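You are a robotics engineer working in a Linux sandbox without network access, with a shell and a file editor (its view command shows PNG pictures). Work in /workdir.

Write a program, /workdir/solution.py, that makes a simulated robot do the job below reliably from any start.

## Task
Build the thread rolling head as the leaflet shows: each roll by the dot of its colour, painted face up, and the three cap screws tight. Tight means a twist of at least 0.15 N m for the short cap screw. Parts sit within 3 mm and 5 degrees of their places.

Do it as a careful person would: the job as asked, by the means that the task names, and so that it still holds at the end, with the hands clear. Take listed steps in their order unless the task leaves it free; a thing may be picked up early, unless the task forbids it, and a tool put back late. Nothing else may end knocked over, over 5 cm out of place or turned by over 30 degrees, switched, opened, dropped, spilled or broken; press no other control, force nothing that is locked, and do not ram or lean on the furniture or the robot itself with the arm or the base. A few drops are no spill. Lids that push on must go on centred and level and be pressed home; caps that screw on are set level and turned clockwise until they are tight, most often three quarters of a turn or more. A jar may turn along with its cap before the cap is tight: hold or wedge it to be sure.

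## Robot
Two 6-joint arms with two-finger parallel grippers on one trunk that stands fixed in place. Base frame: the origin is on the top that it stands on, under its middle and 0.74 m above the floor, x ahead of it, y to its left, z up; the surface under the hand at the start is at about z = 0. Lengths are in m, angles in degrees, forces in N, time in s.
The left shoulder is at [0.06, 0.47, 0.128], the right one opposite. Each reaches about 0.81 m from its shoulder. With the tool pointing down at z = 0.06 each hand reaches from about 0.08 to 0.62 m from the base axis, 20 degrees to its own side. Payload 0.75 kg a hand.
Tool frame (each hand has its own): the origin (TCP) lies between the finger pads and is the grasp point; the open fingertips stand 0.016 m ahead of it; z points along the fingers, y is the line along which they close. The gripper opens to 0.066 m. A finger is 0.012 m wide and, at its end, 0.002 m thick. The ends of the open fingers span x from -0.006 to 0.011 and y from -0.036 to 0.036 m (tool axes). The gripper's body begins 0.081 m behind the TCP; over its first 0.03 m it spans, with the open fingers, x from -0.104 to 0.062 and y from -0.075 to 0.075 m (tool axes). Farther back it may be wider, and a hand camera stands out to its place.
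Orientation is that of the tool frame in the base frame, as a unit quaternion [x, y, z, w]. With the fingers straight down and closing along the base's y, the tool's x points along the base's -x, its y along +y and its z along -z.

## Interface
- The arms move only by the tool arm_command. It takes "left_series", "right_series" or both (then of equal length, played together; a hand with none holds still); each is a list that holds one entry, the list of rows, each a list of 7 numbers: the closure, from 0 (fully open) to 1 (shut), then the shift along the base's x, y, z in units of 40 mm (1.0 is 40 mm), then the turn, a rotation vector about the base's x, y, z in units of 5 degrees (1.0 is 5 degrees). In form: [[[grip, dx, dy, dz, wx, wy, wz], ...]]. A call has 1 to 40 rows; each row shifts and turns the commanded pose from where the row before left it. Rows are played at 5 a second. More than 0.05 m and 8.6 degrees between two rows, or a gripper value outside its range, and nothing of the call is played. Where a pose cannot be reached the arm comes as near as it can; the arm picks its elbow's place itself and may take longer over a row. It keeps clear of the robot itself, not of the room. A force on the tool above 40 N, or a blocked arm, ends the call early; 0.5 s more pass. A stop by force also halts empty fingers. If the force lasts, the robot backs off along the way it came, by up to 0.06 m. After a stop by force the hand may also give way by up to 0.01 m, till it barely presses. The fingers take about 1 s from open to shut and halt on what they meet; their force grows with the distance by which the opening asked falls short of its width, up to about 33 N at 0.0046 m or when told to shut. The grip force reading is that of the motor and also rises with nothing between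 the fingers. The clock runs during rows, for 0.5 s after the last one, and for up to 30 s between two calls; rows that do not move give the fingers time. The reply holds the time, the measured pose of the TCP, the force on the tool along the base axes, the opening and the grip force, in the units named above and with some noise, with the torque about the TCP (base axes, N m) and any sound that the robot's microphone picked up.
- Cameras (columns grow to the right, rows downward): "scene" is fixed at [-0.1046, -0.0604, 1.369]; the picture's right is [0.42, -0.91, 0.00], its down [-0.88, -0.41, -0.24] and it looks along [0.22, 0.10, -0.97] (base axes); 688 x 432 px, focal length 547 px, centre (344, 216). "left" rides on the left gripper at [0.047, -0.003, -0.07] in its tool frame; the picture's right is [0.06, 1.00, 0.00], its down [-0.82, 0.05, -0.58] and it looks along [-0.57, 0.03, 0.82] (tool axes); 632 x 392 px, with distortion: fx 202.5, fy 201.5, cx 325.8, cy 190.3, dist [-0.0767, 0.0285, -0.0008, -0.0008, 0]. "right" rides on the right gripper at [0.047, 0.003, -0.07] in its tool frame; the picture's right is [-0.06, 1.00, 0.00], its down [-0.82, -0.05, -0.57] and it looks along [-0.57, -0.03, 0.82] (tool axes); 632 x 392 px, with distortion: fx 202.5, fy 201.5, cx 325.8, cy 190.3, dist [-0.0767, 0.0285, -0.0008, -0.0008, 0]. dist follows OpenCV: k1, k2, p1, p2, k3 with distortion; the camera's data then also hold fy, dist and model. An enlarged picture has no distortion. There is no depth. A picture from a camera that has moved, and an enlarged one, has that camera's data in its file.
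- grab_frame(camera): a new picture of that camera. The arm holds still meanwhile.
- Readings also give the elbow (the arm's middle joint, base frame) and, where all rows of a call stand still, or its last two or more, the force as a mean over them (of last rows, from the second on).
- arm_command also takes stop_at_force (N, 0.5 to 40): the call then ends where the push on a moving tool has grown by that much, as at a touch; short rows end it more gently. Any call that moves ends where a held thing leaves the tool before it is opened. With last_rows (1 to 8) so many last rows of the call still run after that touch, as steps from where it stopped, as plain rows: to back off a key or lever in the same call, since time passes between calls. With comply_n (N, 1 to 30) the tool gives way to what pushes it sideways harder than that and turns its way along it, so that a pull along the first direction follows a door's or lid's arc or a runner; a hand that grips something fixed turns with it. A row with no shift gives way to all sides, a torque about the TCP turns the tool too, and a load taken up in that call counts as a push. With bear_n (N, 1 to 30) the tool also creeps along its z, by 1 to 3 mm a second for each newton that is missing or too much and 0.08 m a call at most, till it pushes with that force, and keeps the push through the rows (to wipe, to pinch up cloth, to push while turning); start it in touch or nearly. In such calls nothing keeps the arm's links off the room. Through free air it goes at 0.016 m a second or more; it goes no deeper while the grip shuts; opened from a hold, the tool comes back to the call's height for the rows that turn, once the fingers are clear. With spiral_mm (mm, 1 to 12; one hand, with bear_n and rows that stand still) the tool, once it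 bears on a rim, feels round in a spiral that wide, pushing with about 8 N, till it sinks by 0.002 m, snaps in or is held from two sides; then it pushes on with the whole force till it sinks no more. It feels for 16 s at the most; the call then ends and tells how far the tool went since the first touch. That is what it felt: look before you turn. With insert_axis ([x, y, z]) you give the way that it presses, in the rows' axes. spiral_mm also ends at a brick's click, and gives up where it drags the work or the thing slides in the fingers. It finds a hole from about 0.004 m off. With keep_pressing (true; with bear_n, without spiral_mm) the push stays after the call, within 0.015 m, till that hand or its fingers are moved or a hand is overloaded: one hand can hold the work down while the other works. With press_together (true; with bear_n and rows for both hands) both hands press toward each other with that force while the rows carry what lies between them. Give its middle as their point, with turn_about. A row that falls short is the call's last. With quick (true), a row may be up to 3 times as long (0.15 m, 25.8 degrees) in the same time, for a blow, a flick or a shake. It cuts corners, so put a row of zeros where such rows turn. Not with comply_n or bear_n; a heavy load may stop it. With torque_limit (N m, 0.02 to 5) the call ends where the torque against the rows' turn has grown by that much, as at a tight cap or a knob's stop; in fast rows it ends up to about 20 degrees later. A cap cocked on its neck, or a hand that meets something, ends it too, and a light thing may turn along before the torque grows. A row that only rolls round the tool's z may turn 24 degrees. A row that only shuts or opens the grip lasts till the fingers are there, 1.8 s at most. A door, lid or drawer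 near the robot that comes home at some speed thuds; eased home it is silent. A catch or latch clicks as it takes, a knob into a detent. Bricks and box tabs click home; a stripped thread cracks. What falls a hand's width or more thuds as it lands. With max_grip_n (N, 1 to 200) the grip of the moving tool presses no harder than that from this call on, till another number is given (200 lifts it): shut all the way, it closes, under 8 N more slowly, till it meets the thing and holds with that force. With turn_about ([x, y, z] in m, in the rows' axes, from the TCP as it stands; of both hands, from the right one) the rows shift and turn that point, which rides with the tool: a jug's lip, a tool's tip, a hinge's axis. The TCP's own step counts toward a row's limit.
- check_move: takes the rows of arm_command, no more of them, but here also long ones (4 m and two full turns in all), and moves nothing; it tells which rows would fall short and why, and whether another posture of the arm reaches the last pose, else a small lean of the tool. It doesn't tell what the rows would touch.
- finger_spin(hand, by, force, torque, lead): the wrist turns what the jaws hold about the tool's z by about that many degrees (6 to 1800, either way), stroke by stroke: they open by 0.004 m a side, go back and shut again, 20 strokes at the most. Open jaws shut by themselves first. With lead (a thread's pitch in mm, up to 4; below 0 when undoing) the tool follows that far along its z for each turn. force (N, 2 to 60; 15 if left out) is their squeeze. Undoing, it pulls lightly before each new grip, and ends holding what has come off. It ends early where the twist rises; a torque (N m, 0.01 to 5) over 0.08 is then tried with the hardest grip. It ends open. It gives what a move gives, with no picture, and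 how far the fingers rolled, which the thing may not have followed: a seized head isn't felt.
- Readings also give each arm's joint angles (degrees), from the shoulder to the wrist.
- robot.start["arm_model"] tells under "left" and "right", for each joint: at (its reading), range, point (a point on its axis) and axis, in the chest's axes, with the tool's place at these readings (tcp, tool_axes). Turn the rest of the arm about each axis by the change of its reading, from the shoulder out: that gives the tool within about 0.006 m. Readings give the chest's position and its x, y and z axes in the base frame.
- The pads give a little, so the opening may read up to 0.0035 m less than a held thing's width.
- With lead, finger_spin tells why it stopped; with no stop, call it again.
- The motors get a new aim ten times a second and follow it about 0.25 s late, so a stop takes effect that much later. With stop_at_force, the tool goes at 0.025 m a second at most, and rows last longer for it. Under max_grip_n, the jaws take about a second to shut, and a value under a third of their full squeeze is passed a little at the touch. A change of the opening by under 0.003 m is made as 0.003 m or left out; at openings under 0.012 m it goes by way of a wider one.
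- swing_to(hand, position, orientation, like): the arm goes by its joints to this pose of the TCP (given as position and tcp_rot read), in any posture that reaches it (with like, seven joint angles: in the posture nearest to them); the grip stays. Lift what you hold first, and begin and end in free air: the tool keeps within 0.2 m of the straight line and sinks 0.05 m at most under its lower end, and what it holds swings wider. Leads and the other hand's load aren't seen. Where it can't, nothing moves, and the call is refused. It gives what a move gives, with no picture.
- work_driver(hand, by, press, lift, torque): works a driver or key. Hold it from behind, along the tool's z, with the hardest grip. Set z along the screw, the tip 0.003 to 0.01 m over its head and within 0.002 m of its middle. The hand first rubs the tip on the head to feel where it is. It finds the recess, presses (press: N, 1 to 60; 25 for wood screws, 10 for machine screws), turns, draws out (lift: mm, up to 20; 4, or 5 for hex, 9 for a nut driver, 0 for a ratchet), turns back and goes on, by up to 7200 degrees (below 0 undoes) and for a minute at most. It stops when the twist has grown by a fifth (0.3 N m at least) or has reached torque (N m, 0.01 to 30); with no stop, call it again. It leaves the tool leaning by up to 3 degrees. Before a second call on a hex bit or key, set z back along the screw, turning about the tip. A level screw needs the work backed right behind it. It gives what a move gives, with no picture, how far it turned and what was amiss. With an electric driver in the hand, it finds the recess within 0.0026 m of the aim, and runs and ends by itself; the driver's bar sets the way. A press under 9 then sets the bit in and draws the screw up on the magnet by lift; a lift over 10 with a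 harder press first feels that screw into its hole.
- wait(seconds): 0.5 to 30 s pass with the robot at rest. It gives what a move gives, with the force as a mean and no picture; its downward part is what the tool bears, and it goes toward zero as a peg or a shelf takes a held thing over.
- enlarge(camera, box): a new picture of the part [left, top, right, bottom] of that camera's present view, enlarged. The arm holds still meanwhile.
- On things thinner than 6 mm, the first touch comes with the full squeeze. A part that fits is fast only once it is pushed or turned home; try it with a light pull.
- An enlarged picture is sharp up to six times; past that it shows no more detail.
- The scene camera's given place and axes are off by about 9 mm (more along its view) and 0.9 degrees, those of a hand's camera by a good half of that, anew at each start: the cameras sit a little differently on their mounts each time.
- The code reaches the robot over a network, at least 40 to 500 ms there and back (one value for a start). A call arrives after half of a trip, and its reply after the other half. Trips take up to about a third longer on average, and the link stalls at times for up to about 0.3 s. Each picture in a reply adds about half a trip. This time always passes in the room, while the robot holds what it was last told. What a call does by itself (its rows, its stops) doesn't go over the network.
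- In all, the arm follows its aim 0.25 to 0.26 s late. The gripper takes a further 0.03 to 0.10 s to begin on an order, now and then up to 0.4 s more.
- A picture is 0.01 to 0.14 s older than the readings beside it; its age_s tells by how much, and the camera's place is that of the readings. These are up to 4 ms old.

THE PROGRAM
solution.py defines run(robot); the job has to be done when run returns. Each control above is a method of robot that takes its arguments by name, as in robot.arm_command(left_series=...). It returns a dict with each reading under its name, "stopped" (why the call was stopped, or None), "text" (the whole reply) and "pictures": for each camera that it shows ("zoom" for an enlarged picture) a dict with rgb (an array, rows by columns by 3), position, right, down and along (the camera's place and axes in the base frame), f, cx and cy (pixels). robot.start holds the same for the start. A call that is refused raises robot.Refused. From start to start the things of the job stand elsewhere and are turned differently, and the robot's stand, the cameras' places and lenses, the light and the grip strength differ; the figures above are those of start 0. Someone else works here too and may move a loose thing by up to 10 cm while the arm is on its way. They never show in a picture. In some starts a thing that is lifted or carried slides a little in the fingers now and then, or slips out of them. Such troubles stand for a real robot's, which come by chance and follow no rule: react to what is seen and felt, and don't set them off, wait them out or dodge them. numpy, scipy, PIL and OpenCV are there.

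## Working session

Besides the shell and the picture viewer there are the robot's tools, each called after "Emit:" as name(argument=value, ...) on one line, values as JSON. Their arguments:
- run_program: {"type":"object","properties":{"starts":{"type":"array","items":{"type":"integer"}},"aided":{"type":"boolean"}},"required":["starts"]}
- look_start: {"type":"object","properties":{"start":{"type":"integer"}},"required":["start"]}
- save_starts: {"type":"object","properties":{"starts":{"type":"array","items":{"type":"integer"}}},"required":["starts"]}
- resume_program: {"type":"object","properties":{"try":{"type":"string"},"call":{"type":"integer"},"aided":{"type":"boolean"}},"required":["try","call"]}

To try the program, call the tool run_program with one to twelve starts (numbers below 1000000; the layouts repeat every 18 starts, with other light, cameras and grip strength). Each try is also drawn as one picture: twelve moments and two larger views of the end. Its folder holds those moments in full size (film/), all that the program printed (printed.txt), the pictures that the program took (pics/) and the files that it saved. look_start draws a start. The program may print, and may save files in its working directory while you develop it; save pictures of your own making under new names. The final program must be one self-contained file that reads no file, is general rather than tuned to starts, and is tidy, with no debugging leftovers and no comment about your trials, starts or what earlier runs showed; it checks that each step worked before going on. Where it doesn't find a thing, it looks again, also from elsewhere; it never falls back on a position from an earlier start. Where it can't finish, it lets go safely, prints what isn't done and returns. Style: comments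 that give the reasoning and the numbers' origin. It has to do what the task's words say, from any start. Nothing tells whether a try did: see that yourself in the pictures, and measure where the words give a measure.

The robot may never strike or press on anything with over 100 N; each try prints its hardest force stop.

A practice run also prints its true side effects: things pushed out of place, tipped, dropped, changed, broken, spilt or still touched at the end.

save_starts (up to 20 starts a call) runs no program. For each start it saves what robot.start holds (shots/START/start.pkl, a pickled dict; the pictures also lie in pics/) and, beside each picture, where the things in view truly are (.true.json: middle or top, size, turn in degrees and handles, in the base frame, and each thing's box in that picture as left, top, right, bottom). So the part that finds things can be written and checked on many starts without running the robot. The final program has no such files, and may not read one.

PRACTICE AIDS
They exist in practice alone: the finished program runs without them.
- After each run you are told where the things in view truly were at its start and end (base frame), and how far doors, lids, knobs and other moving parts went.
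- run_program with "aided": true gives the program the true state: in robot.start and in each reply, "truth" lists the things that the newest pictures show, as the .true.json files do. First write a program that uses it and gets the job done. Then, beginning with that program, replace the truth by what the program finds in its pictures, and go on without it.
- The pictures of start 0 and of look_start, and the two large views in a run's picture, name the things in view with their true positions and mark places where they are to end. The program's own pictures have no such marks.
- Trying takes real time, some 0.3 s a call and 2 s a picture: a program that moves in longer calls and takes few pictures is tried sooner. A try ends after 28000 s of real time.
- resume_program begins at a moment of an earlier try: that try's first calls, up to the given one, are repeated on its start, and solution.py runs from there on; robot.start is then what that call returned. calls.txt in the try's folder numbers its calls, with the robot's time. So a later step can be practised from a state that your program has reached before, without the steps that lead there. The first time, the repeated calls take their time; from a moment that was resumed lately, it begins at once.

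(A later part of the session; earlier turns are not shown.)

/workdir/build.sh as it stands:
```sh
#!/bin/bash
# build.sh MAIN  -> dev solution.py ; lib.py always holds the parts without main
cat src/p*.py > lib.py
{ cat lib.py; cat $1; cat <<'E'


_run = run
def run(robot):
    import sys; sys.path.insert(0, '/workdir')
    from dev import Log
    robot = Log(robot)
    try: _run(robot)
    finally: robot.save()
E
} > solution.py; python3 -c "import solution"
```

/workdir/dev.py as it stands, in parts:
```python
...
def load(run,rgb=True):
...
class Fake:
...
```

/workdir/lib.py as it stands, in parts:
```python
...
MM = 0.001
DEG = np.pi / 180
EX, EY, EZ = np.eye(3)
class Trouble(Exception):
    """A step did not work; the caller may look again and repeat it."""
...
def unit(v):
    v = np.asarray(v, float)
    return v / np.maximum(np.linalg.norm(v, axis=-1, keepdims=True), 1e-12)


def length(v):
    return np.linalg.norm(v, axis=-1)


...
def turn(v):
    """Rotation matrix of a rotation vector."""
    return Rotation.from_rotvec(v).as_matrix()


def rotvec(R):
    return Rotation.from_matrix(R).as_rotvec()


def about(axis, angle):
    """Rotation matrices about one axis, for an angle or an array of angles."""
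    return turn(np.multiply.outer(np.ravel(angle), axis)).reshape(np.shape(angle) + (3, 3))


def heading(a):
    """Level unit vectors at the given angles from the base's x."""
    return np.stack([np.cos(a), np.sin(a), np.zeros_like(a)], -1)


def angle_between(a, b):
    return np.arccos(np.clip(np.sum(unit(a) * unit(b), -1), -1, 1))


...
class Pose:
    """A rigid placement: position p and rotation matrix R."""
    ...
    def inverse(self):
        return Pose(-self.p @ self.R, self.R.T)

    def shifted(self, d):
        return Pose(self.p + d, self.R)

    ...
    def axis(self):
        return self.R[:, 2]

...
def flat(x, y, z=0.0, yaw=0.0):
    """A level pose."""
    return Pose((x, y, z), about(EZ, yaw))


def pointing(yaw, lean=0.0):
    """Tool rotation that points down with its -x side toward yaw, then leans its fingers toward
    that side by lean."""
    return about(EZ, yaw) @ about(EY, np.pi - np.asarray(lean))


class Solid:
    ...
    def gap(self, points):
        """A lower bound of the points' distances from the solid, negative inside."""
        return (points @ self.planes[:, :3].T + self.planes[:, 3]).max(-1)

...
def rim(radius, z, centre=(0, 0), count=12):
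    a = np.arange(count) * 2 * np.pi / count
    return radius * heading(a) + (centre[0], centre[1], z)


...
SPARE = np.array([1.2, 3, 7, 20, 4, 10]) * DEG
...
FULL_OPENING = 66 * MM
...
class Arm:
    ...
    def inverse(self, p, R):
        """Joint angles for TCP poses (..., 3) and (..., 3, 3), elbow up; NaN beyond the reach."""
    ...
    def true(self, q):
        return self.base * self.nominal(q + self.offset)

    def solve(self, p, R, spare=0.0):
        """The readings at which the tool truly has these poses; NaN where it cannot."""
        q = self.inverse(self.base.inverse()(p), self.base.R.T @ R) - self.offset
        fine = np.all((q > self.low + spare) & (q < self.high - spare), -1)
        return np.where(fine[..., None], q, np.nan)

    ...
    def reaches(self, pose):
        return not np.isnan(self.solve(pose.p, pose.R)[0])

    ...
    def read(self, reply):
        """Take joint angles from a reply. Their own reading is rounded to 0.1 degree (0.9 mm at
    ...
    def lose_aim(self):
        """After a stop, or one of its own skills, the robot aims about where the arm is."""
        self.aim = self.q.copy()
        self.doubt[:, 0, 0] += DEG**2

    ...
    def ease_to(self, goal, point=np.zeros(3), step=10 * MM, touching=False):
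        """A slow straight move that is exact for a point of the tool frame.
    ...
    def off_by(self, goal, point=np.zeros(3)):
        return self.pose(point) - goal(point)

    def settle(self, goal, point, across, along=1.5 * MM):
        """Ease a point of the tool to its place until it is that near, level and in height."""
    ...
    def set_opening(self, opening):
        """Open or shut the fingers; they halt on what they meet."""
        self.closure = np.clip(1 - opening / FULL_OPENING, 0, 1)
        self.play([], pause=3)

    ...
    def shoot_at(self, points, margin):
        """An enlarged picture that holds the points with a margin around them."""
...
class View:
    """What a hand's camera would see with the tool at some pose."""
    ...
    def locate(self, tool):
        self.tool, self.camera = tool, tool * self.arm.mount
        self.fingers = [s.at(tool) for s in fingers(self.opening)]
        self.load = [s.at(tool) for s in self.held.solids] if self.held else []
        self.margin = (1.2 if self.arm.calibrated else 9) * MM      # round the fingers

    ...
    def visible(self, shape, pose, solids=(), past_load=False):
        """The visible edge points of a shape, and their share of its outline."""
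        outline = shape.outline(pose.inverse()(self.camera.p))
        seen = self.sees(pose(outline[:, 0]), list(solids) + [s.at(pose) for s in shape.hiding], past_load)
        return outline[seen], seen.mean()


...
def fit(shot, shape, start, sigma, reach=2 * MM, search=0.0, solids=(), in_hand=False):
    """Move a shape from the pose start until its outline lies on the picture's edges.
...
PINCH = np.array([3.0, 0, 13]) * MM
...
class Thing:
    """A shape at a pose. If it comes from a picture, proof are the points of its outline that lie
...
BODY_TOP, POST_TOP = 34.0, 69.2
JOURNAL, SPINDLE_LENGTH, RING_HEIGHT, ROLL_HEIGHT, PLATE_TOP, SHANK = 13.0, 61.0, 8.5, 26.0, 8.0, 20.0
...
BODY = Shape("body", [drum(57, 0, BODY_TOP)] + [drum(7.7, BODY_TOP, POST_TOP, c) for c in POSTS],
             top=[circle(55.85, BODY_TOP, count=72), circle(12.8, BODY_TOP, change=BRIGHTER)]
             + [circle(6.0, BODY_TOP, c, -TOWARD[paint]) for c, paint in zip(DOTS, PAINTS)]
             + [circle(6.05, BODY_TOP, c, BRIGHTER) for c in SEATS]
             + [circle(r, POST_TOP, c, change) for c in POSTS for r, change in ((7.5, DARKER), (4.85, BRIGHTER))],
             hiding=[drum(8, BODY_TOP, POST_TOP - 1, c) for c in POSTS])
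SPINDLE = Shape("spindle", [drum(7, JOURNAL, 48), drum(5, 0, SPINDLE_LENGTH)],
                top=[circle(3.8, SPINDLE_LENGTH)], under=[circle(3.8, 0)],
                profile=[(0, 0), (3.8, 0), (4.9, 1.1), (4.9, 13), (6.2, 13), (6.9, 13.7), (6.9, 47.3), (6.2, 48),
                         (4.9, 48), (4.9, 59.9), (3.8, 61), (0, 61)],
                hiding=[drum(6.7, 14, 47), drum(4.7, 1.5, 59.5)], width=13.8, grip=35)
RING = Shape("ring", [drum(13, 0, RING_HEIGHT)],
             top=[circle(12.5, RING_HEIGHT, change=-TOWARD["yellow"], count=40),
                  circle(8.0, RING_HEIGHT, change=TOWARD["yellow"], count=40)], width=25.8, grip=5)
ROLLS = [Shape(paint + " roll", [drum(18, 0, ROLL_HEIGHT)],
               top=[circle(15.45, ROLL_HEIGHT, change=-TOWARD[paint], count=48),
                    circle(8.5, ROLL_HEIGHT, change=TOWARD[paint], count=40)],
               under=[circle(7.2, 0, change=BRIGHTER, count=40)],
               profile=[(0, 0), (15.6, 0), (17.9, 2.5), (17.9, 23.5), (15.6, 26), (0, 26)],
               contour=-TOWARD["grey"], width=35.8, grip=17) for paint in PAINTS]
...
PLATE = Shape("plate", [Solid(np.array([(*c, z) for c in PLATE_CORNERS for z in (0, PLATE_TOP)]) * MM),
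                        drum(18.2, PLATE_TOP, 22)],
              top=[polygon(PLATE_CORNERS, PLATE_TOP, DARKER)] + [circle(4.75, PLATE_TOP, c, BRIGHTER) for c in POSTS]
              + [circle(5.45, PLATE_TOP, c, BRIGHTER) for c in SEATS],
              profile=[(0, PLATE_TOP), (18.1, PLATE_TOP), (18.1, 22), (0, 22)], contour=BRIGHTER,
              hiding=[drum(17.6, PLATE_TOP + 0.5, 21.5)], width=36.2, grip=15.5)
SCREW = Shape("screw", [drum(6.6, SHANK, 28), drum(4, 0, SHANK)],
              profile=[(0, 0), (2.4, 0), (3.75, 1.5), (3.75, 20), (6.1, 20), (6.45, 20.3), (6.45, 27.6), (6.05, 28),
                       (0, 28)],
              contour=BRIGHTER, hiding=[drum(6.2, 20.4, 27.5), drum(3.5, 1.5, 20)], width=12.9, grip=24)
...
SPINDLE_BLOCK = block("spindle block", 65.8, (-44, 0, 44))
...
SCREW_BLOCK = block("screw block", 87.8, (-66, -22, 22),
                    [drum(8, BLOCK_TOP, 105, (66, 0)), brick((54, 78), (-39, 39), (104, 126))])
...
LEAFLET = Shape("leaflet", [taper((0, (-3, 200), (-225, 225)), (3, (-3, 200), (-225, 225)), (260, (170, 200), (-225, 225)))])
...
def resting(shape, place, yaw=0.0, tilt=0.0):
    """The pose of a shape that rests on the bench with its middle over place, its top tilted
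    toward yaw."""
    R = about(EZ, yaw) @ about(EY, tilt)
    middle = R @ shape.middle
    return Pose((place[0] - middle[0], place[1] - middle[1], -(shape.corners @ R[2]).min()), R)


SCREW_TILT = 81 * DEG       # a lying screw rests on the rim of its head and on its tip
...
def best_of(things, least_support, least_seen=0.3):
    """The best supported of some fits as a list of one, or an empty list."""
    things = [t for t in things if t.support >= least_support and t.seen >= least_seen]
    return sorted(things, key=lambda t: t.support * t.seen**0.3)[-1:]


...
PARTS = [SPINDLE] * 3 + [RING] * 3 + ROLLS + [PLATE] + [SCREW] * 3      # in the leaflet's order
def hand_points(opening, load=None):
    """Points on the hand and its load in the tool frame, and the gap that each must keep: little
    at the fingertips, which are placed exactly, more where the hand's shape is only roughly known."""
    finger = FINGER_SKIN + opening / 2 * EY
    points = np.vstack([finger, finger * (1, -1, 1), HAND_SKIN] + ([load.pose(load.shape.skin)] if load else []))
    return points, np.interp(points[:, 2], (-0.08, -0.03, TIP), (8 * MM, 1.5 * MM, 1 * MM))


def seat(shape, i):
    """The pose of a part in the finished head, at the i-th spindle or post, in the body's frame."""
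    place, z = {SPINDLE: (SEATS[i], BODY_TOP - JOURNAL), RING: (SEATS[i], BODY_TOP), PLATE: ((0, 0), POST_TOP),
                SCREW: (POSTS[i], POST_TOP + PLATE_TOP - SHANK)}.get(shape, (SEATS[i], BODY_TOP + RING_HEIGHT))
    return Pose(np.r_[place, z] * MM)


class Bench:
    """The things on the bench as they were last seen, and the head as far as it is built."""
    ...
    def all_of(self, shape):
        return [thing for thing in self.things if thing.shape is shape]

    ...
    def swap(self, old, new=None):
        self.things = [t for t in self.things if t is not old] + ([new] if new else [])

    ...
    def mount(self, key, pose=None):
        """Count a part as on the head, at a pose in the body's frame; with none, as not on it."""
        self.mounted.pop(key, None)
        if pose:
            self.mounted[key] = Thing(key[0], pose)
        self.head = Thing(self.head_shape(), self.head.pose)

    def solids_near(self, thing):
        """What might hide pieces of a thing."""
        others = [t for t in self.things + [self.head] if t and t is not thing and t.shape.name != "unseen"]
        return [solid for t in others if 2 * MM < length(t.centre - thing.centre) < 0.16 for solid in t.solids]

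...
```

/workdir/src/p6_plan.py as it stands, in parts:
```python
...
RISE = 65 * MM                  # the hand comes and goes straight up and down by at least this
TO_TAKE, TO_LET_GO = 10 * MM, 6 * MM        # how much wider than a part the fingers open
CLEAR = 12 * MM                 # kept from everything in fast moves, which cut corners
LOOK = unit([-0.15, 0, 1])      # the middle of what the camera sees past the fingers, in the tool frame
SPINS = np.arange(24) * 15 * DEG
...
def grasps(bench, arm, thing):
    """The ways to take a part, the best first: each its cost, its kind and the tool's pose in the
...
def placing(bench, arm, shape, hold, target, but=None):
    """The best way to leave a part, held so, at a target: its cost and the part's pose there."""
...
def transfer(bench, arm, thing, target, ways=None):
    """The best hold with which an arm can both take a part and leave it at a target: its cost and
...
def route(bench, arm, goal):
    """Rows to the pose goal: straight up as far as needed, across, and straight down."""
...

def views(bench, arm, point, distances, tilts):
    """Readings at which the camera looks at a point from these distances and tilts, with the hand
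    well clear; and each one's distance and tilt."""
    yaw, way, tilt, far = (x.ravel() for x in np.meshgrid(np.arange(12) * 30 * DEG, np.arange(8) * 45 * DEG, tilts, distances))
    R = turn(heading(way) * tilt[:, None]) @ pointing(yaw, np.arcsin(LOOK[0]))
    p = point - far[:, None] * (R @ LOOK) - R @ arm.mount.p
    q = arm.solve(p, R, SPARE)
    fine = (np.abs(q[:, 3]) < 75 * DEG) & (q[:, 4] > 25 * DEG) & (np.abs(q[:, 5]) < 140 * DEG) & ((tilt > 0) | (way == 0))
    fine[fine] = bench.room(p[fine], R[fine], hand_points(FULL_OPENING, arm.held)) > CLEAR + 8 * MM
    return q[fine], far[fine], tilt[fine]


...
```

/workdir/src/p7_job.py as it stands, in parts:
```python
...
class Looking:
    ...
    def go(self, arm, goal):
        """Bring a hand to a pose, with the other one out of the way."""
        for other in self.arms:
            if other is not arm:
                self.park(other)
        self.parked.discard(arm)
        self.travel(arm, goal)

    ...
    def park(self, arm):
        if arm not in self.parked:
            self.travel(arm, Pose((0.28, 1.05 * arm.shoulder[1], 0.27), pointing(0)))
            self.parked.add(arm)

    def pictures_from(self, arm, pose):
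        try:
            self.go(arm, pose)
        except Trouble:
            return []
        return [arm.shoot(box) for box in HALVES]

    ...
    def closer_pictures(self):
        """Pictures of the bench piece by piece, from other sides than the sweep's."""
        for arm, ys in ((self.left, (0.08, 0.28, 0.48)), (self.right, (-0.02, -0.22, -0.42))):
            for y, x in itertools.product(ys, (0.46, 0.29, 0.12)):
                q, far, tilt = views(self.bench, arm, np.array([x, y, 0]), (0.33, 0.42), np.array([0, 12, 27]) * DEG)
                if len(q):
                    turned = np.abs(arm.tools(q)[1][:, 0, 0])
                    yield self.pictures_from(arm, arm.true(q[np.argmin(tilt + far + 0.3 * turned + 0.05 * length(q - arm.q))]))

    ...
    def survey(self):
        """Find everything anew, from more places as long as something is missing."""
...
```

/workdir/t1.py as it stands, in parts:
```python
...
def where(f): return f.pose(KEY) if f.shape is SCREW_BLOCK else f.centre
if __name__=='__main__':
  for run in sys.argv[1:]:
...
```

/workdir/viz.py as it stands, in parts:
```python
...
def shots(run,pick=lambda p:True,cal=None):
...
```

```bash
cd /workdir && git mv 2>/dev/null; mv src/p7_job.py src/p7_look.py && python3 - <<'E'
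p='src/p6_plan.py'; s=open(p).read()
a=s.index('def views(')
s=s[:a]+'''def views(bench, arm, point, distances, tilts, asides=(0,)):
    """Readings at which the camera sees a point from these distances and tilts (degrees), that far
    aside in its picture, with the hand well clear; and each one's distance and tilt."""
    yaw, way, tilt, aside, far = (x.ravel() for x in np.meshgrid(
        np.arange(12) * 30 * DEG, np.arange(8) * 45 * DEG, np.multiply(tilts, DEG), np.multiply(asides, DEG), distances))
    R = turn(heading(way) * tilt[:, None]) @ pointing(yaw, np.arcsin(LOOK[0]))
    p = point - far[:, None] * (R @ about(EX, aside) @ LOOK) - R @ arm.mount.p
    q = arm.solve(p, R, SPARE)
    fine = (np.abs(q[:, 3]) < 75 * DEG) & (q[:, 4] > 25 * DEG) & (np.abs(q[:, 5]) < 140 * DEG) & ((tilt > 0) | (way == 0))
    fine[fine] = bench.room(p[fine], R[fine], [x[::4] for x in hand_points(FULL_OPENING, arm.held)]) > 2 * CLEAR
    return q[fine], far[fine], tilt[fine]


def varied_views(bench, arm, point, count=8):
    """Views for the calibration: each as unlike the others as can be in its joint angles, and near."""
    q, far, _ = views(bench, arm, point, (0.17, 0.24, 0.32, 0.42), (12, 27, 42))
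    if len(q) < 10 * count:         # the point is far from this arm
        q, far, _ = views(bench, arm, point, (0.24, 0.32, 0.42, 0.52), (0, 14, 28, 42), (-30, -15, 0, 15, 30))
    if len(q) < count:
        raise Trouble(f"the {arm.name} camera cannot look at the body")
    scaled, chosen = q * (1, 1, 1, 1, 1, 0.5), [np.argmin(far)]
    while len(chosen) < count:
        chosen.append(np.argmax(length(scaled[:, None] - scaled[chosen]).min(1) / far**0.7))
    return [arm.true(x) for x in sorted(q[chosen], key=lambda x: x[5])]


def vantage(bench, arm, near):
    """A pose like near, but shifted so that the camera sees enough of the head past the load."""
    ahead = unit(near.R[:, 0] * (1, 1, 0))
    shifts = [x * ahead + y * np.cross(EZ, ahead) + z * EZ for x, y, z in
              itertools.product((0, -0.03, -0.06, 0.04), (0, -0.06, 0.06, -0.12, 0.12), (0, 0.04, 0.09))]
    poses = [near.shifted(d) for d in shifts if arm.reaches(near.shifted(d))]
    room = bench.room(np.array([x.p for x in poses]), np.array([x.R for x in poses]), hand_points(arm.opening, arm.held))

    def merit(pose):
        seen = View(arm, pose).visible(bench.head.shape, bench.head.pose)[1]
        return min(seen, 0.3) - length(pose.p - near.p)

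    return max([near] + [pose for pose, free in zip(poses, room) if free > CLEAR], key=merit)
'''
open(p,'w').write(s)
p='src/p7_look.py'; s=open(p).read()
s=s.replace("(0.33, 0.42), np.array([0, 12, 27]) * DEG)","(0.33, 0.42), (0, 12, 27))")
open(p,'w').write(s)
E
cat > src/p8_handle.py <<'E'


# ---------------------------------------------------------------- taking and placing parts

# How far a thing may stray from where it is expected: along, then about x, y and z.
STANDING = (5 * MM, 5 * MM, 1 * MM, 1 * DEG, 1 * DEG, 10 * DEG)
HEAD = (5 * MM, 5 * MM, 1.5 * MM, 0.2 * DEG, 0.2 * DEG, 5 * DEG)
IN_HAND = (1.5 * MM, 0.2 * MM, 1 * MM, 0.3 * DEG, 1.5 * DEG, 1.5 * DEG)     # the jaws fix its y
ON_HEAD = (1 * MM, 1 * MM, 4 * MM, 1.5 * DEG, 1.5 * DEG, 3 * DEG)

# Heights above its seat at which a part can catch on its way down: the hole's rim, or the spindle's
# top and shoulder. A screw passes the plate and then rests on its thread.
SPINDLE_TOP = BODY_TOP - JOURNAL + SPINDLE_LENGTH
CATCHES = {SPINDLE: [JOURNAL], RING: [SPINDLE_TOP - BODY_TOP, SPINDLE_TOP - JOURNAL - BODY_TOP],
           PLATE: [SPINDLE_TOP - POST_TOP], SCREW: [SHANK]}
CATCHES.update({roll: [height - RING_HEIGHT for height in CATCHES[RING]] for roll in ROLLS})
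THREAD = (SHANK - PLATE_TOP - 1) * MM       # how far a screw that rests on its thread is above its seat


class Handling(Looking):
    """Takes parts and leaves them, with a look before and after each move."""

    def look_at(self, arm, thing):
        """A close look at a thing on the bench; returns it as it truly lies."""
        shot = arm.shoot_at(thing.pose(thing.shape.corners), 12 * MM)
        solids = self.bench.solids_near(thing)
        fits = [fit(shot, thing.shape, thing.pose, STANDING, 3 * MM, search, solids) for search in (0, 10 * MM)]
        self.robot.say('  look', thing.shape.name, [(round(f.support, 2), round(f.seen, 2)) for f in fits], (fits[0].centre - thing.centre) / MM, angle_between(fits[0].pose.axis, thing.pose.axis) / DEG)  #DBG
        for seen in best_of(fits, 0.6, 0.25):
            self.bench.swap(thing, seen)
            return seen
        raise Trouble(f"the {thing.shape.name} is not where it was")

    def look_at_head(self, shot, solids=(), sigma=HEAD):
        """Bring the head's pose up to date from a picture, if that shows enough of it."""
        head = self.bench.head
        seen = fit(shot, head.shape, head.pose, sigma, 2.5 * MM, solids=solids)
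        if seen.seen < 0.08:
            return
        if seen.support < 0.7:
            seen = fit(shot, head.shape, head.pose, HEAD, 2.5 * MM, 10 * MM, solids)
        self.robot.say('  head', seen.support, seen.seen, (seen.pose.p - head.pose.p) / MM, rotvec(seen.pose.R @ head.pose.R.T) / DEG)  #DBG
        if seen.support < 0.6:
            raise Trouble("the head is not where it was")
        # It stands level; only its place and its turn are taken, at the height of its top.
        top = seen.pose(POST_TOP * MM * EZ)
        self.bench.head = Thing(head.shape, flat(*top[:2], top[2] - POST_TOP * MM, seen.pose.yaw))

    def look_at_load(self, arm, shot):
        """Bring the load's pose in the hand up to date: it may have slid."""
        held = arm.held
        if arm.opening < held.shape.width - 4.5 * MM:
            arm.held = None
            raise Trouble(f"the {held.shape.name} has slipped out of the fingers")
        seen = fit(shot, held.shape, shot.tool * held.pose, IN_HAND, 2 * MM, in_hand=True)
        if seen.support < 0.75:
            loose = np.multiply(IN_HAND, (3, 1, 4, 1, 4, 2))
            seen = max(seen, fit(shot, held.shape, shot.tool * held.pose, loose, 4 * MM, 9 * MM, in_hand=True), key=lambda t: t.support)
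        new = shot.tool.inverse() * seen.pose
        self.robot.say('  load', seen.support, seen.seen, 'grip', (new(held.shape.grip) - held.pose(held.shape.grip)) / MM, 'foot', (new.p - held.pose.p) / MM, rotvec(new.R @ held.pose.R.T) / DEG)  #DBG
        if seen.support < 0.5:
            raise Trouble(f"the {held.shape.name} is not in the fingers as it was")
        arm.held = Thing(held.shape, new)

    def take(self, arm, thing, hold):
        """Take a part from the bench; hold is the tool's pose in the part's frame."""
        shape = thing.shape
        arm.closure = 0.0
        self.go(arm, (thing.pose * hold).shifted(RISE * EZ))
        thing = self.look_at(arm, thing)
        grasp = thing.pose * hold
        if self.bench.room(grasp.p[None], grasp.R[None], hand_points(shape.width + TO_TAKE))[0] < -1.5 * MM:
            raise Trouble(f"there is no room to take the {shape.name}")
        self.come_down(arm, grasp, shape.width + TO_TAKE)
        arm.set_opening(0)
        self.robot.say('  shut', arm.opening / MM, arm.reply[arm.name + '_finger_force'], (grasp.inverse() * arm.pose).p / MM)  #DBG
        if not shape.width - 4.5 * MM < arm.opening < shape.width + 1.5 * MM:
            self.let_go(arm, shape)
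            raise Trouble(f"the fingers missed the {shape.name}")
        # The jaws have centred it between them and set it parallel to their faces.
        pose = arm.pose.inverse() * thing.pose
        R = about(EX, np.arctan(pose.axis[1] / pose.axis[2]) if abs(pose.axis[2]) > 0.3 else 0) @ pose.R
        arm.held = Thing(shape, Pose(pose(shape.grip) * (1, 0, 1) - R @ shape.grip, R))
        self.bench.swap(thing)
        arm.ease_to(arm.pose.shifted(30 * MM * EZ), step=8 * MM, touching=True)

    def come_down(self, arm, grasp, opening):
        """From above a pose, lower the fingers to it, only that wide open."""
        arm.set_opening(opening)
        above = grasp.shifted((self.clearing(arm, grasp) + 4 * MM) * EZ)
        arm.ease_to(above, PINCH, 15 * MM)
        arm.settle(above, PINCH, 1.5 * MM, 3 * MM)
        arm.ease_to(grasp, PINCH, 8 * MM)
        arm.settle(grasp, PINCH, 1.3 * MM, 1.2 * MM)

    def clearing(self, arm, grasp):
        return 14 * MM

    def let_go(self, arm, shape, up=35 * MM):
        """Open a little and draw the fingers straight up."""
        arm.held = None
        arm.set_opening(shape.width + TO_LET_GO)
        arm.ease_to(arm.pose.shifted(up * EZ), PINCH, 10 * MM, touching=True)

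    def lower(self, arm, pose, height):
        """Lower the load to that height over a pose, gently; returns how far above it it stays."""
        hold, foot = arm.held.pose.inverse(), arm.held.pose.p
        arm.ease_to(pose.shifted(height * EZ) * hold, foot, 5 * MM, touching=True)
        off = arm.off_by(pose * hold, foot)
        self.robot.say('  lower to', height / MM, off / MM, arm.force, arm.opening / MM)  #DBG
        return off[2]

    def put_on(self, arm, key):
        """Lead the load into its seat on the head and let go."""
        bench, shape = self.bench, key[0]
        catches = np.multiply(CATCHES[shape], MM)
        rest = THREAD if shape is SCREW else 0
        cost, pose = placing(bench, arm, shape, arm.held.pose.inverse(), (bench.head.pose * seat(*key)).shifted(rest * EZ))
        if cost == np.inf:
            raise Trouble(f"the {shape.name} cannot be put on as it is held")
        local = bench.head.pose.inverse() * pose.shifted(-rest * EZ)

        def tool(height):
            return (bench.head.pose * local).shifted(height * EZ) * arm.held.pose.inverse()

        def look(sigma):
            shot = arm.shoot_at(np.vstack([bench.head.pose(rim(50 * MM, 50 * MM)), arm.pose(arm.held.pose(shape.corners))]), 6 * MM)
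            self.look_at_load(arm, shot)
            shot.held = arm.held
            shot.locate(shot.tool)
            self.look_at_head(shot, sigma=sigma)

        self.go(arm, vantage(bench, arm, tool(catches[0] + 35 * MM)))
        look(HEAD)
        if length((arm.pose.p - tool(0).p)[:2]) > 15 * MM:
            self.go(arm, tool(catches[0] + 35 * MM))
        arm.ease_to(tool(catches[0] + 8 * MM), arm.held.pose.p)
        look(np.multiply(HEAD, 0.1))
        arm.ease_to(tool(catches[0] + 3 * MM), arm.held.pose.p)
        arm.settle(tool(catches[0] + 3 * MM), arm.held.pose.p, 0.6 * MM)
        for catch in catches:
            if self.lower(arm, bench.head.pose * local, catch - 6 * MM) > catch - 2.5 * MM:
                raise Trouble(f"the {shape.name} has caught on its way down")
        if self.lower(arm, bench.head.pose * local, rest - 3 * MM) > rest + 2.5 * MM:
            raise Trouble(f"the {shape.name} does not go home")
        self.let_go(arm, shape, max(catches[0] - rest, 25 * MM))
        return local.shifted(rest * EZ)

    def inspect(self, arm, key, local):
        """Look at a part on the head; returns its true pose in the body's frame."""
        bench, shape = self.bench, key[0]
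        bench.mount(key, local)
        arm.closure = 0.0
        pose = arm.pose
        self.go(arm, pose.shifted((0.125 - pose(PINCH)[2]) * EZ))
        bench.mount(key)
        expected = Thing(shape, bench.head.pose * local)
        shot = arm.shoot_at(bench.head.pose(rim(50 * MM, 50 * MM)), 8 * MM)
        self.look_at_head(shot, expected.solids)
        seen = fit(shot, shape, bench.head.pose * local, ON_HEAD, 3 * MM, solids=bench.head.solids)
        found = bench.head.pose.inverse() * seen.pose
        self.robot.say('  inspect', shape.name, seen.support, seen.seen, (found(shape.middle) - local(shape.middle)) / MM, rotvec(found.R @ local.R.T) / DEG)  #DBG
        if seen.support < 0.5:
            raise Trouble(f"the {shape.name} is not on the head")
        return found

    def set_down(self, arm, target):
        """Leave the load on the bench at a target."""
        shape = arm.held.shape
        cost, pose = placing(self.bench, arm, shape, arm.held.pose.inverse(), target)
        if cost == np.inf:
            raise Trouble(f"the {shape.name} cannot be set down as it is held")
        self.go(arm, pose.shifted(30 * MM * EZ) * arm.held.pose.inverse())
        self.look_at_load(arm, arm.shoot_at(arm.pose(arm.held.pose(shape.corners)), 10 * MM))
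        arm.ease_to(pose.shifted(6 * MM * EZ) * arm.held.pose.inverse(), arm.held.pose.p)
        self.lower(arm, pose, -2 * MM)
        thing = Thing(shape, arm.pose * arm.held.pose)
        self.let_go(arm, shape)
        thing = Thing(shape, pose.shifted((thing.centre - pose(shape.middle)) * (1, 1, 0)))
        self.bench.things.append(thing)
        return thing
E
cat > src/p9_job.py <<'E'


# ---------------------------------------------------------------- the job

PITCH = 1.25            # of an M8 thread, in mm


class Job(Handling):
    """Builds the head step by step."""

    def target(self, key):
        return (self.bench.head.pose * seat(*key)).shifted((THREAD if key[0] is SCREW else 0) * EZ)

    def choose(self, keys):
        """The easiest way to bring some loose part straight to one of these seats."""
        options = []
        for arm in self.arms:
            for thing in self.bench.all_of(keys[0][0]):
                ways = grasps(self.bench, arm, thing)
                for key in keys:
                    cost, hold = transfer(self.bench, arm, thing, self.target(key), ways)
                    options.append((cost + (arm in self.parked), arm, thing, hold, key))
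        return min(options, key=lambda option: option[0])

    def free_places(self, shape, but=None):
        """Poses in which a part could rest on the bench, the roomiest first."""
        spots = np.array([(x, y, 5 * MM) for x in np.arange(0.18, 0.45, 0.02) for y in np.arange(-0.12, 0.42, 0.02)])
        others = [t for t in self.bench.fixed + self.bench.things + [self.bench.head] if t is not but]
        room = np.min([solid.gap(spots) for t in others for solid in t.obstacles], 0)
        room -= length(shape.corners[:, :2]).max()
        if shape in (SPINDLE, SCREW):
            turns = [(yaw, SCREW_TILT if shape is SCREW else np.pi / 2) for yaw in np.arange(8) * 45 * DEG]
        else:
            turns = [(yaw, 0) for yaw in (np.arange(4) * 30 * DEG if shape is PLATE else [0])]
        return [(spot, [resting(shape, spot, *t) for t in turns]) for spot, free in zip(spots, room) if free > 30 * MM]

    def hand_over(self, keys):
        """Set a part down where, and so that, an arm can take it to one of these seats."""
        bench, shape, best = self.bench, keys[0][0], (np.inf,)
        for thing in bench.all_of(shape):
            ways = {arm: grasps(bench, arm, thing) for arm in self.arms}
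            places = self.free_places(shape, thing)
            places.sort(key=lambda place: length(place[0][:2] - (0.30, 0.04)))
            for spot, poses in places[:60:6]:
                for pose in poses:
                    cost, hold, arm = min((transfer(bench, arm, thing, pose, ways[arm]) + (arm,) for arm in self.arms), key=lambda o: o[0])
                    if cost < best[0]:
                        cost += min(transfer(bench, other, Thing(shape, pose), self.target(key))[0] for other in self.arms for key in keys[:1])
                        best = min(best, (cost, arm, thing, hold, pose), key=lambda o: o[0])
                if best[0] < 16:
                    break
            if best[0] < np.inf:
                break
        if best[0] == np.inf:
            raise Trouble(f"no way was found to bring the {shape.name} to the head")
        cost, arm, thing, hold, pose = best
        self.robot.say('hand over', shape.name, arm.name, cost, thing.centre / MM, pose.p / MM)  #DBG
        self.take(arm, thing, hold)
        self.set_down(arm, pose)

    def add(self, keys):
        """Put one part on, at whichever of these seats is easiest."""
        self.robot.tag = keys[0][0].name  #DBG
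        cost, arm, thing, hold, key = self.choose(keys)
        if cost > 25:
            self.hand_over(keys)
            cost, arm, thing, hold, key = self.choose(keys)
        if cost == np.inf:
            raise Trouble(f"the {key[0].name} cannot be brought to the head")
        self.robot.say('add', key[0].name, key[1], arm.name, cost, thing.centre / MM, 'lean', angle_between(hold.axis, -EZ) / DEG)  #DBG
        self.take(arm, thing, hold)
        local = self.put_on(arm, key)
        found = self.inspect(arm, key, local)
        self.bench.mount(key, found if key[0] in (PLATE, SCREW) else local)
        return key

    def spin_pose(self, i, height):
        """The arm and the tool's pose with which the i-th screw, that far above its seat, is turned."""
        head = (self.bench.head.pose * seat(SCREW, i))(SCREW.grip + height * EZ)
        R = pointing(SPINS)
        p = np.broadcast_to(head + (PINCH[2] + 1 * MM) * EZ, (len(R), 3))
        options = []
        for arm in self.arms:
            q = arm.solve(p, R, SPARE)
            options += [(abs(x[5]) + 8 * max(1 - x[2] / (45 * DEG), 0) + (arm in self.parked), arm, Pose(p[0], r))
                        for x, r in zip(q, R) if not np.isnan(x[0])]
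        if not options:
            raise Trouble("no arm reaches the screw upright")
        return min(options, key=lambda option: option[0])[1:]

    def tighten(self, i):
        key, bench = (SCREW, i), self.bench
        self.robot.tag = 'tighten'  #DBG
        for _ in range(5):
            height = bench.mounted[key].pose.p[2] - seat(*key).p[2]
            arm, pose = self.spin_pose(i, height)
            arm.closure = 0.0
            self.go(arm, pose.shifted(30 * MM * EZ))
            bench.mount(key, self.inspect(arm, key, bench.mounted[key].pose))
            height = bench.mounted[key].pose.p[2] - seat(*key).p[2]
            arm, pose = self.spin_pose(i, max(height, 0))
            self.come_down(arm, pose, SCREW.width + 8 * MM)
            arm.settle(pose, PINCH * EZ, 0.6 * MM)
            reply = self.robot.finger_spin(hand=arm.name, by=1800, force=15, torque=0.25, lead=PITCH)
            arm.read(reply)
            arm.lose_aim()
            self.robot.say('  spin', height / MM, (arm.pose.p - pose.p) / MM, arm.q / DEG, reply['stopped'], {k: v for k, v in reply.items() if not k.startswith(('left_', 'right_', 'chest')) and k not in ('pictures', 'text', 'truth', 'stopped', 'time_s')}, [l for l in reply['text'].split('\n') if not l.startswith(('left_', 'right_', 'chest', 'time_s'))])  #DBG
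            arm.closure = 1 - arm.opening / FULL_OPENING
            bench.mount(key, bench.mounted[key].pose.shifted((arm.pose.p - pose.p) * EZ))
            arm.ease_to(arm.pose.shifted(20 * MM * EZ))
            if 'tight' in reply['text']:
                return

    def build(self):
        self.survey()
        for shapes in ([SPINDLE] * 3, [RING] * 3, ROLLS, [PLATE], [SCREW] * 3):
            keys = [(shape, i) for i, shape in enumerate(shapes)]
            while keys:
                key = self.add([k for k in keys if k[0] is keys[0][0]])
                keys.remove(key)
                if key[0] is SCREW:
                    self.tighten(key[1])
        for arm in self.arms:
            self.park(arm)
E
cat > m_job.py <<'E'
def run(robot):
    job=Job(robot)
    try: job.build()
    except Trouble as e: print('TROUBLE',e); robot.say('TROUBLE',e)
E
./build.sh m_job.py; cat > off.py <<'E'
"""offline planning on a surveyed run"""
from viz import *
import sys
def setup(run):
    lg,notes,A,S=shots(run,lambda p:False)
    J=Job(Fake(lg)); J.left,J.right=J.arms=A['left'],A['right']
    k=[k for i,a,k in notes if a[0]=='things'][0]
    N={s.name:s for s in PARTS+[SPINDLE_BLOCK,SCREW_BLOCK,LEAFLET]}
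    J.bench.things=[Thing(N[n],Pose(*p[1:])) for n,p in k['things']]; J.bench.head=Thing(BODY,Pose(*k['head'][1:]))
    return J
if __name__=='__main__':
  for run in sys.argv[1:]:
    J=setup(run); o=[]
    for shapes in ([SPINDLE] * 3, [RING] * 3, ROLLS, [PLATE], [SCREW] * 3):
        keys = [(shape, i) for i, shape in enumerate(shapes)]
        while keys:
            t=time.time(); cost,arm,thing,hold,key=J.choose([k for k in keys if k[0] is keys[0][0]])
            o.append(f"{key[0].name[:4]}{key[1]} {arm.name[0]} {cost:.1f} {angle_between(hold.axis,-EZ)/DEG if hold else -1:.0f}° ({time.time()-t:.1f}s)")
            keys.remove(key); J.bench.swap(thing); J.bench.mount(key,seat(*key))
    print(run,' | '.join(o))
E
python3 off.py runs/010_start{0,3,5,8,9}
```

```text
runs/010_start0 spin2 l 0.8 0° (0.7s) | spin0 l 1.0 0° (0.5s) | spin1 l 1.3 7° (0.2s) | ring0 l 7.5 0° (2.7s) | ring2 l 7.5 0° (1.7s) | ring1 l 7.5 0° (0.9s) | red 0 r 1.5 8° (0.2s) | blue1 l 1.6 7° (0.8s) | yell2 r 7.2 23° (0.2s) | plat0 l 3.7 0° (0.2s) | scre2 r 1.7 0° (1.0s) | scre1 l 5.9 23° (0.5s) | scre0 r 11.0 60° (0.1s)
runs/010_start3 spin2 l 0.8 0° (0.7s) | spin1 l 1.1 0° (0.4s) | spin0 l 1.3 8° (0.1s) | ring2 l 7.5 0° (1.6s) | ring1 l 7.6 0° (0.6s) | ring0 l 7.8 8° (0.2s) | red 0 l 11.3 38° (0.1s) | blue1 l 1.5 7° (0.3s) | yell2 l 5.2 23° (0.2s) | plat0 l 3.7 0° (0.1s) | scre1 l 4.3 15° (0.4s) | scre0 l 11.1 60° (0.1s) | scre2 l inf -1° (0.0s)
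runs/010_start5 spin0 l 0.8 0° (0.6s) | spin2 l 1.4 7° (0.4s) | spin1 l 1.5 7° (0.2s) | ring0 l 7.6 0° (1.4s) | ring2 l 7.8 7° (0.8s) | ring1 l 8.3 15° (0.3s) | red 0 r 2.3 15° (0.1s) | blue1 l 1.6 7° (0.3s) | yell2 r 5.2 15° (0.1s) | plat0 l 4.3 7° (0.1s) | scre2 l 10.1 52° (0.4s) | scre1 r 10.5 60° (0.1s) | scre0 l inf -1° (0.0s)
runs/010_start8 spin0 l 0.8 0° (0.7s) | spin2 l 1.0 0° (0.4s) | spin1 l 1.1 0° (0.2s) | ring0 l 7.5 0° (2.1s) | ring2 l 7.6 0° (1.1s) | ring1 l 7.8 7° (0.4s) | red 0 l 2.2 15° (0.1s) | blue1 l 1.4 0° (0.3s) | yell2 r 4.4 8° (0.2s) | plat0 l 3.7 0° (0.2s) | scre2 l 10.3 45° (0.2s) | scre0 l inf -1° (0.1s) | scre1 l inf -1° (0.0s)
runs/010_start9 spin0 l 0.8 0° (0.8s) | spin2 l 1.0 0° (0.5s) | spin1 l 1.0 0° (0.2s) | ring0 l 7.5 0° (2.0s) | ring2 l 7.6 0° (1.1s) | ring1 l 7.6 0° (0.2s) | red 0 r 1.3 0° (0.2s) | blue1 l 1.6 7° (0.7s) | yell2 r 4.0 7° (0.2s) | plat0 l 9.7 30° (0.0s) | scre0 r 10.5 52° (0.3s) | scre1 l inf -1° (0.1s) | scre2 l inf -1° (0.1s)
```

Emit:
run_program(starts=[0,9], aided=true)

```text
start 0: the program ran to its end; ended at 22 s after 20 calls; force stops 0; side effects: none; picture: runs/011_start0/film.png
truly, at the start (base frame, m): rolling head body middle [0.316, 0.064, 0.035], turned -87.0 degrees; roll spindle middle [0.425, 0.147, 0.036], turned -51.0 degrees; bronze thrust ring middle [0.194, 0.411, 0.004], turned -166.0 degrees; red thread roll middle [0.209, -0.097, 0.013], turned 80.0 degrees; roll spindle middle [0.452, 0.113, 0.036], turned -51.0 degrees; bronze thrust ring middle [0.491, 0.362, 0.004], turned -26.0 degrees; yellow thread roll middle [0.102, -0.143, 0.013], turned 123.0 degrees; roll spindle middle [0.48, 0.078, 0.036], turned -51.0 degrees; bronze thrust ring middle [0.33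, 0.168, 0.004], turned 162.0 degrees; blue thread roll middle [0.329, -0.054, 0.013], turned 168.0 degrees; front plate middle [0.348, 0.453, 0.011], turned -18.0 degrees; short cap screw middle [0.412, -0.061, 0.019], turned -71.0 degrees; short cap screw middle [0.426, -0.103, 0.019], turned -71.0 degrees; short cap screw middle [0.333, -0.179, 0.005], turned -47.0 degrees; yellow hex key middle [0.454, -0.186, 0.065], turned 19.0 degrees; spindle block middle [0.452, 0.113, 0.011], turned -51.0 degrees
truly, at the end (base frame, m): rolling head body middle [0.316, 0.064, 0.035], turned -87.0 degrees; roll spindle middle [0.425, 0.147, 0.036], turned -51.0 degrees; bronze thrust ring middle [0.194, 0.411, 0.004], turned -166.0 degrees; red thread roll middle [0.209, -0.097, 0.013], turned 80.0 degrees; roll spindle middle [0.452, 0.113, 0.036], turned -51.0 degrees; bronze thrust ring middle [0.491, 0.362, 0.004], turned -26.0 degrees; yellow thread roll middle [0.102, -0.143, 0.013], turned 123.0 degrees; roll spindle middle [0.48, 0.078, 0.036], turned -51.0 degrees; bronze thrust ring middle [0.33, 0.168, 0.004], turned 162.0 degrees; blue thread roll middle [0.329, -0.054, 0.013], turned 168.0 degrees; front plate middle [0.348, 0.453, 0.011], turned -18.0 degrees; short cap screw middle [0.412, -0.061, 0.019], turned -71.0 degrees; short cap screw middle [0.426, -0.103, 0.019], turned -71.0 degrees; short cap screw middle [0.333, -0.179, 0.005], turned -47.0 degrees; yellow hex key middle [0.454, -0.186, 0.065], turned 19.0 degrees; screw block middle [0.433, -0.124, 0.028], turned -71.0 degrees
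TROUBLE the right camera cannot look at the body

start 9: the program ran to its end; ended at 24 s after 20 calls; force stops 0; side effects: none; picture: runs/011_start9/film.png
truly, at the start (base frame, m): rolling head body middle [0.261, -0.01, 0.035], turned -81.0 degrees; roll spindle middle [0.403, 0.169, 0.036], turned -108.0 degrees; bronze thrust ring middle [0.269, 0.146, 0.004], turned -113.0 degrees; red thread roll middle [0.309, -0.315, 0.013], turned 10.0 degrees; roll spindle middle [0.39, 0.127, 0.036], turned -108.0 degrees; bronze thrust ring middle [0.401, 0.362, 0.004], turned -9.0 degrees; yellow thread roll middle [0.101, -0.27, 0.013], turned -14.0 degrees; roll spindle middle [0.376, 0.085, 0.036], turned -108.0 degrees; bronze thrust ring middle [0.237, 0.402, 0.004], turned 147.0 degrees; blue thread roll middle [0.154, 0.018, 0.013], turned -98.0 degrees; front plate middle [0.053, 0.312, 0.011], turned -86.0 degrees; short cap screw middle [0.202, -0.109, 0.005], turned -166.0 degrees; short cap screw middle [0.36, -0.121, 0.005], turned 149.0 degrees; short cap screw middle [0.314, -0.228, 0.005], turned -73.0 degrees; yellow hex key middle [0.423, -0.161, 0.065], turned 1.0 degrees; spindle block middle [0.39, 0.127, 0.011], turned -108.0 degrees
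truly, at the end (base frame, m): rolling head body middle [0.261, -0.01, 0.035], turned -81.0 degrees; roll spindle middle [0.403, 0.169, 0.036], turned -108.0 degrees; bronze thrust ring middle [0.269, 0.146, 0.004], turned -113.0 degrees; red thread roll middle [0.309, -0.315, 0.013], turned 10.0 degrees; roll spindle middle [0.39, 0.127, 0.036], turned -108.0 degrees; bronze thrust ring middle [0.401, 0.362, 0.004], turned -9.0 degrees; yellow thread roll middle [0.101, -0.27, 0.013], turned -14.0 degrees; roll spindle middle [0.376, 0.085, 0.036], turned -108.0 degrees; bronze thrust ring middle [0.237, 0.402, 0.004], turned 147.0 degrees; blue thread roll middle [0.154, 0.018, 0.013], turned -98.0 degrees; front plate middle [0.053, 0.312, 0.011], turned -86.0 degrees; short cap screw middle [0.202, -0.109, 0.005], turned -166.0 degrees; short cap screw middle [0.36, -0.121, 0.005], turned 149.0 degrees; short cap screw middle [0.314, -0.228, 0.005], turned -73.0 degrees; yellow hex key middle [0.423, -0.161, 0.065], turned 1.0 degrees; screw block middle [0.421, -0.095, 0.028], turned -89.0 degrees
TROUBLE the right camera cannot look at the body
```

```bash
cd /workdir && sed -i 's/hand_points(FULL_OPENING, arm.held)\]) > 2 \* CLEAR/hand_points(FULL_OPENING, arm.held)]) > 1.7 * CLEAR/' src/p6_plan.py && ./build.sh m_job.py && python3 - <<'E'
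from viz import *
lg,notes,A,S=shots('runs/007_start7',lambda p:False,cal=False)
B=Bench(list(A.values()))
for P in ([.139,.272,.035],[.10,.30,.035],[.3,.4,.035],[.316,.06,.035]):
  for h,a in A.items():
    t=time.time(); V=varied_views(B,a,np.array(P)); n=0; Q=[]
    for v in V: r=route(B,a,v); a.q=r[-1]; n+=len(r); Q.append(a.q)
    print(h,n,round(time.time()-t,2),[int(length(v.p-P)*1e3) for v in V],(np.std(Q,0)/DEG).round())
E
```

```text
left 143 0.11 [167, 167, 167, 246, 167, 246, 167, 167] [74. 23. 17. 20. 13. 82.]
right 101 0.05 [257, 356, 251, 458, 260, 251, 249, 251] [ 9. 16. 27. 16. 19. 97.]
left 172 0.1 [167, 167, 167, 167, 167, 246, 167, 167] [75. 20. 13. 17. 12. 91.]
right 109 0.08 [455, 249, 251, 458, 350, 449, 449, 251] [13. 19. 28. 13. 17. 82.]
left 157 0.14 [167, 246, 167, 246, 167, 167, 167, 167] [ 47.  28.  23.  22.  18. 104.]
right 96 0.04 [455, 347, 349, 458, 449, 359, 359, 449] [ 7. 11. 17. 18. 13. 99.]
left 129 0.13 [167, 167, 246, 167, 167, 167, 167, 167] [17. 23. 36. 26. 27. 96.]
right 107 0.04 [169, 169, 169, 169, 169, 169, 169, 247] [13. 15. 25. 24. 19. 99.]
```

Emit:
run_program(starts=[0,9], aided=true)

```text
start 0: the program ran to its end; ended at 233 s after 133 calls; force stops 0; side effects: none; picture: runs/012_start0/film.png
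truly, at the start (base frame, m): rolling head body middle [0.316, 0.064, 0.035], turned -87.0 degrees; roll spindle middle [0.425, 0.147, 0.036], turned -51.0 degrees; bronze thrust ring middle [0.194, 0.411, 0.004], turned -166.0 degrees; red thread roll middle [0.209, -0.097, 0.013], turned 80.0 degrees; roll spindle middle [0.452, 0.113, 0.036], turned -51.0 degrees; bronze thrust ring middle [0.491, 0.362, 0.004], turned -26.0 degrees; yellow thread roll middle [0.102, -0.143, 0.013], turned 123.0 degrees; roll spindle middle [0.48, 0.078, 0.036], turned -51.0 degrees; bronze thrust ring middle [0.33, 0.168, 0.004], turned 162.0 degrees; blue thread roll middle [0.329, -0.054, 0.013], turned 168.0 degrees; front plate middle [0.348, 0.453, 0.011], turned -18.0 degrees; short cap screw middle [0.412, -0.061, 0.019], turned -71.0 degrees; short cap screw middle [0.426, -0.103, 0.019], turned -71.0 degrees; short cap screw middle [0.333, -0.179, 0.005], turned -47.0 degrees; yellow hex key middle [0.454, -0.186, 0.065], turned 19.0 degrees; spindle block middle [0.452, 0.113, 0.011], turned -51.0 degrees
truly, at the end (base frame, m): rolling head body middle [0.316, 0.064, 0.035], turned -87.0 degrees; roll spindle middle [0.288, 0.062, 0.052], turned -102.0 degrees; bronze thrust ring middle [0.194, 0.411, 0.004], turned -166.0 degrees; red thread roll middle [0.209, -0.097, 0.013], turned 80.0 degrees; roll spindle middle [0.328, 0.089, 0.052], turned -27.0 degrees; bronze thrust ring middle [0.491, 0.362, 0.004], turned -26.0 degrees; yellow thread roll middle [0.102, -0.143, 0.013], turned 123.0 degrees; roll spindle middle [0.331, 0.04, 0.052], turned -102.0 degrees; bronze thrust ring middle [0.33, 0.168, 0.004], turned 162.0 degrees; blue thread roll middle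 [0.329, -0.054, 0.013], turned 168.0 degrees; front plate middle [0.348, 0.453, 0.011], turned -18.0 degrees; short cap screw middle [0.412, -0.061, 0.019], turned -71.0 degrees; short cap screw middle [0.426, -0.103, 0.019], turned -71.0 degrees; short cap screw middle [0.333, -0.179, 0.005], turned -47.0 degrees; yellow hex key middle [0.454, -0.186, 0.065], turned 19.0 degrees; spindle block middle [0.452, 0.113, 0.011], turned -51.0 degrees
TROUBLE the fingers missed the ring

start 9: the program ran to its end; ended at 356 s after 182 calls; force stops 0; side effects: rh ring1 is still touched; picture: runs/012_start9/film.png
truly, at the start (base frame, m): rolling head body middle [0.261, -0.01, 0.035], turned -81.0 degrees; roll spindle middle [0.403, 0.169, 0.036], turned -108.0 degrees; bronze thrust ring middle [0.269, 0.146, 0.004], turned -113.0 degrees; red thread roll middle [0.309, -0.315, 0.013], turned 10.0 degrees; roll spindle middle [0.39, 0.127, 0.036], turned -108.0 degrees; bronze thrust ring middle [0.401, 0.362, 0.004], turned -9.0 degrees; yellow thread roll middle [0.101, -0.27, 0.013], turned -14.0 degrees; roll spindle middle [0.376, 0.085, 0.036], turned -108.0 degrees; bronze thrust ring middle [0.237, 0.402, 0.004], turned 147.0 degrees; blue thread roll middle [0.154, 0.018, 0.013], turned -98.0 degrees; front plate middle [0.053, 0.312, 0.011], turned -86.0 degrees; short cap screw middle [0.202, -0.109, 0.005], turned -166.0 degrees; short cap screw middle [0.36, -0.121, 0.005], turned 149.0 degrees; short cap screw middle [0.314, -0.228, 0.005], turned -73.0 degrees; yellow hex key middle [0.423, -0.161, 0.065], turned 1.0 degrees; spindle block middle [0.39, 0.127, 0.011], turned -108.0 degrees
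truly, at the end (base frame, m): rolling head body middle [0.261, -0.01, 0.035], turned -81.0 degrees; roll spindle middle [0.279, -0.032, 0.052], turned -171.0 degrees; bronze thrust ring middle [0.271, 0.016, 0.038], turned -104.0 degrees; red thread roll middle [0.309, -0.315, 0.013], turned 10.0 degrees; roll spindle middle [0.271, 0.016, 0.052], turned -81.0 degrees; bronze thrust ring middle [0.28, -0.034, 0.073], turned -106.0 degrees; yellow thread roll middle [0.101, -0.27, 0.013], turned -14.0 degrees; roll spindle middle [0.233, -0.015, 0.052], turned -111.0 degrees; bronze thrust ring middle [0.234, -0.015, 0.038], turned 114.0 degrees; blue thread roll middle [0.154, 0.018, 0.013], turned -98.0 degrees; front plate middle [0.053, 0.312, 0.011], turned -86.0 degrees; short cap screw middle [0.202, -0.109, 0.005], turned -166.0 degrees; short cap screw middle [0.36, -0.121, 0.005], turned 149.0 degrees; short cap screw middle [0.314, -0.228, 0.005], turned -73.0 degrees; screw block middle [0.421, -0.095, 0.028], turned -89.0 degrees; yellow hex key middle [0.423, -0.161, 0.065], turned 1.0 degrees
TROUBLE the ring has caught on its way down
```

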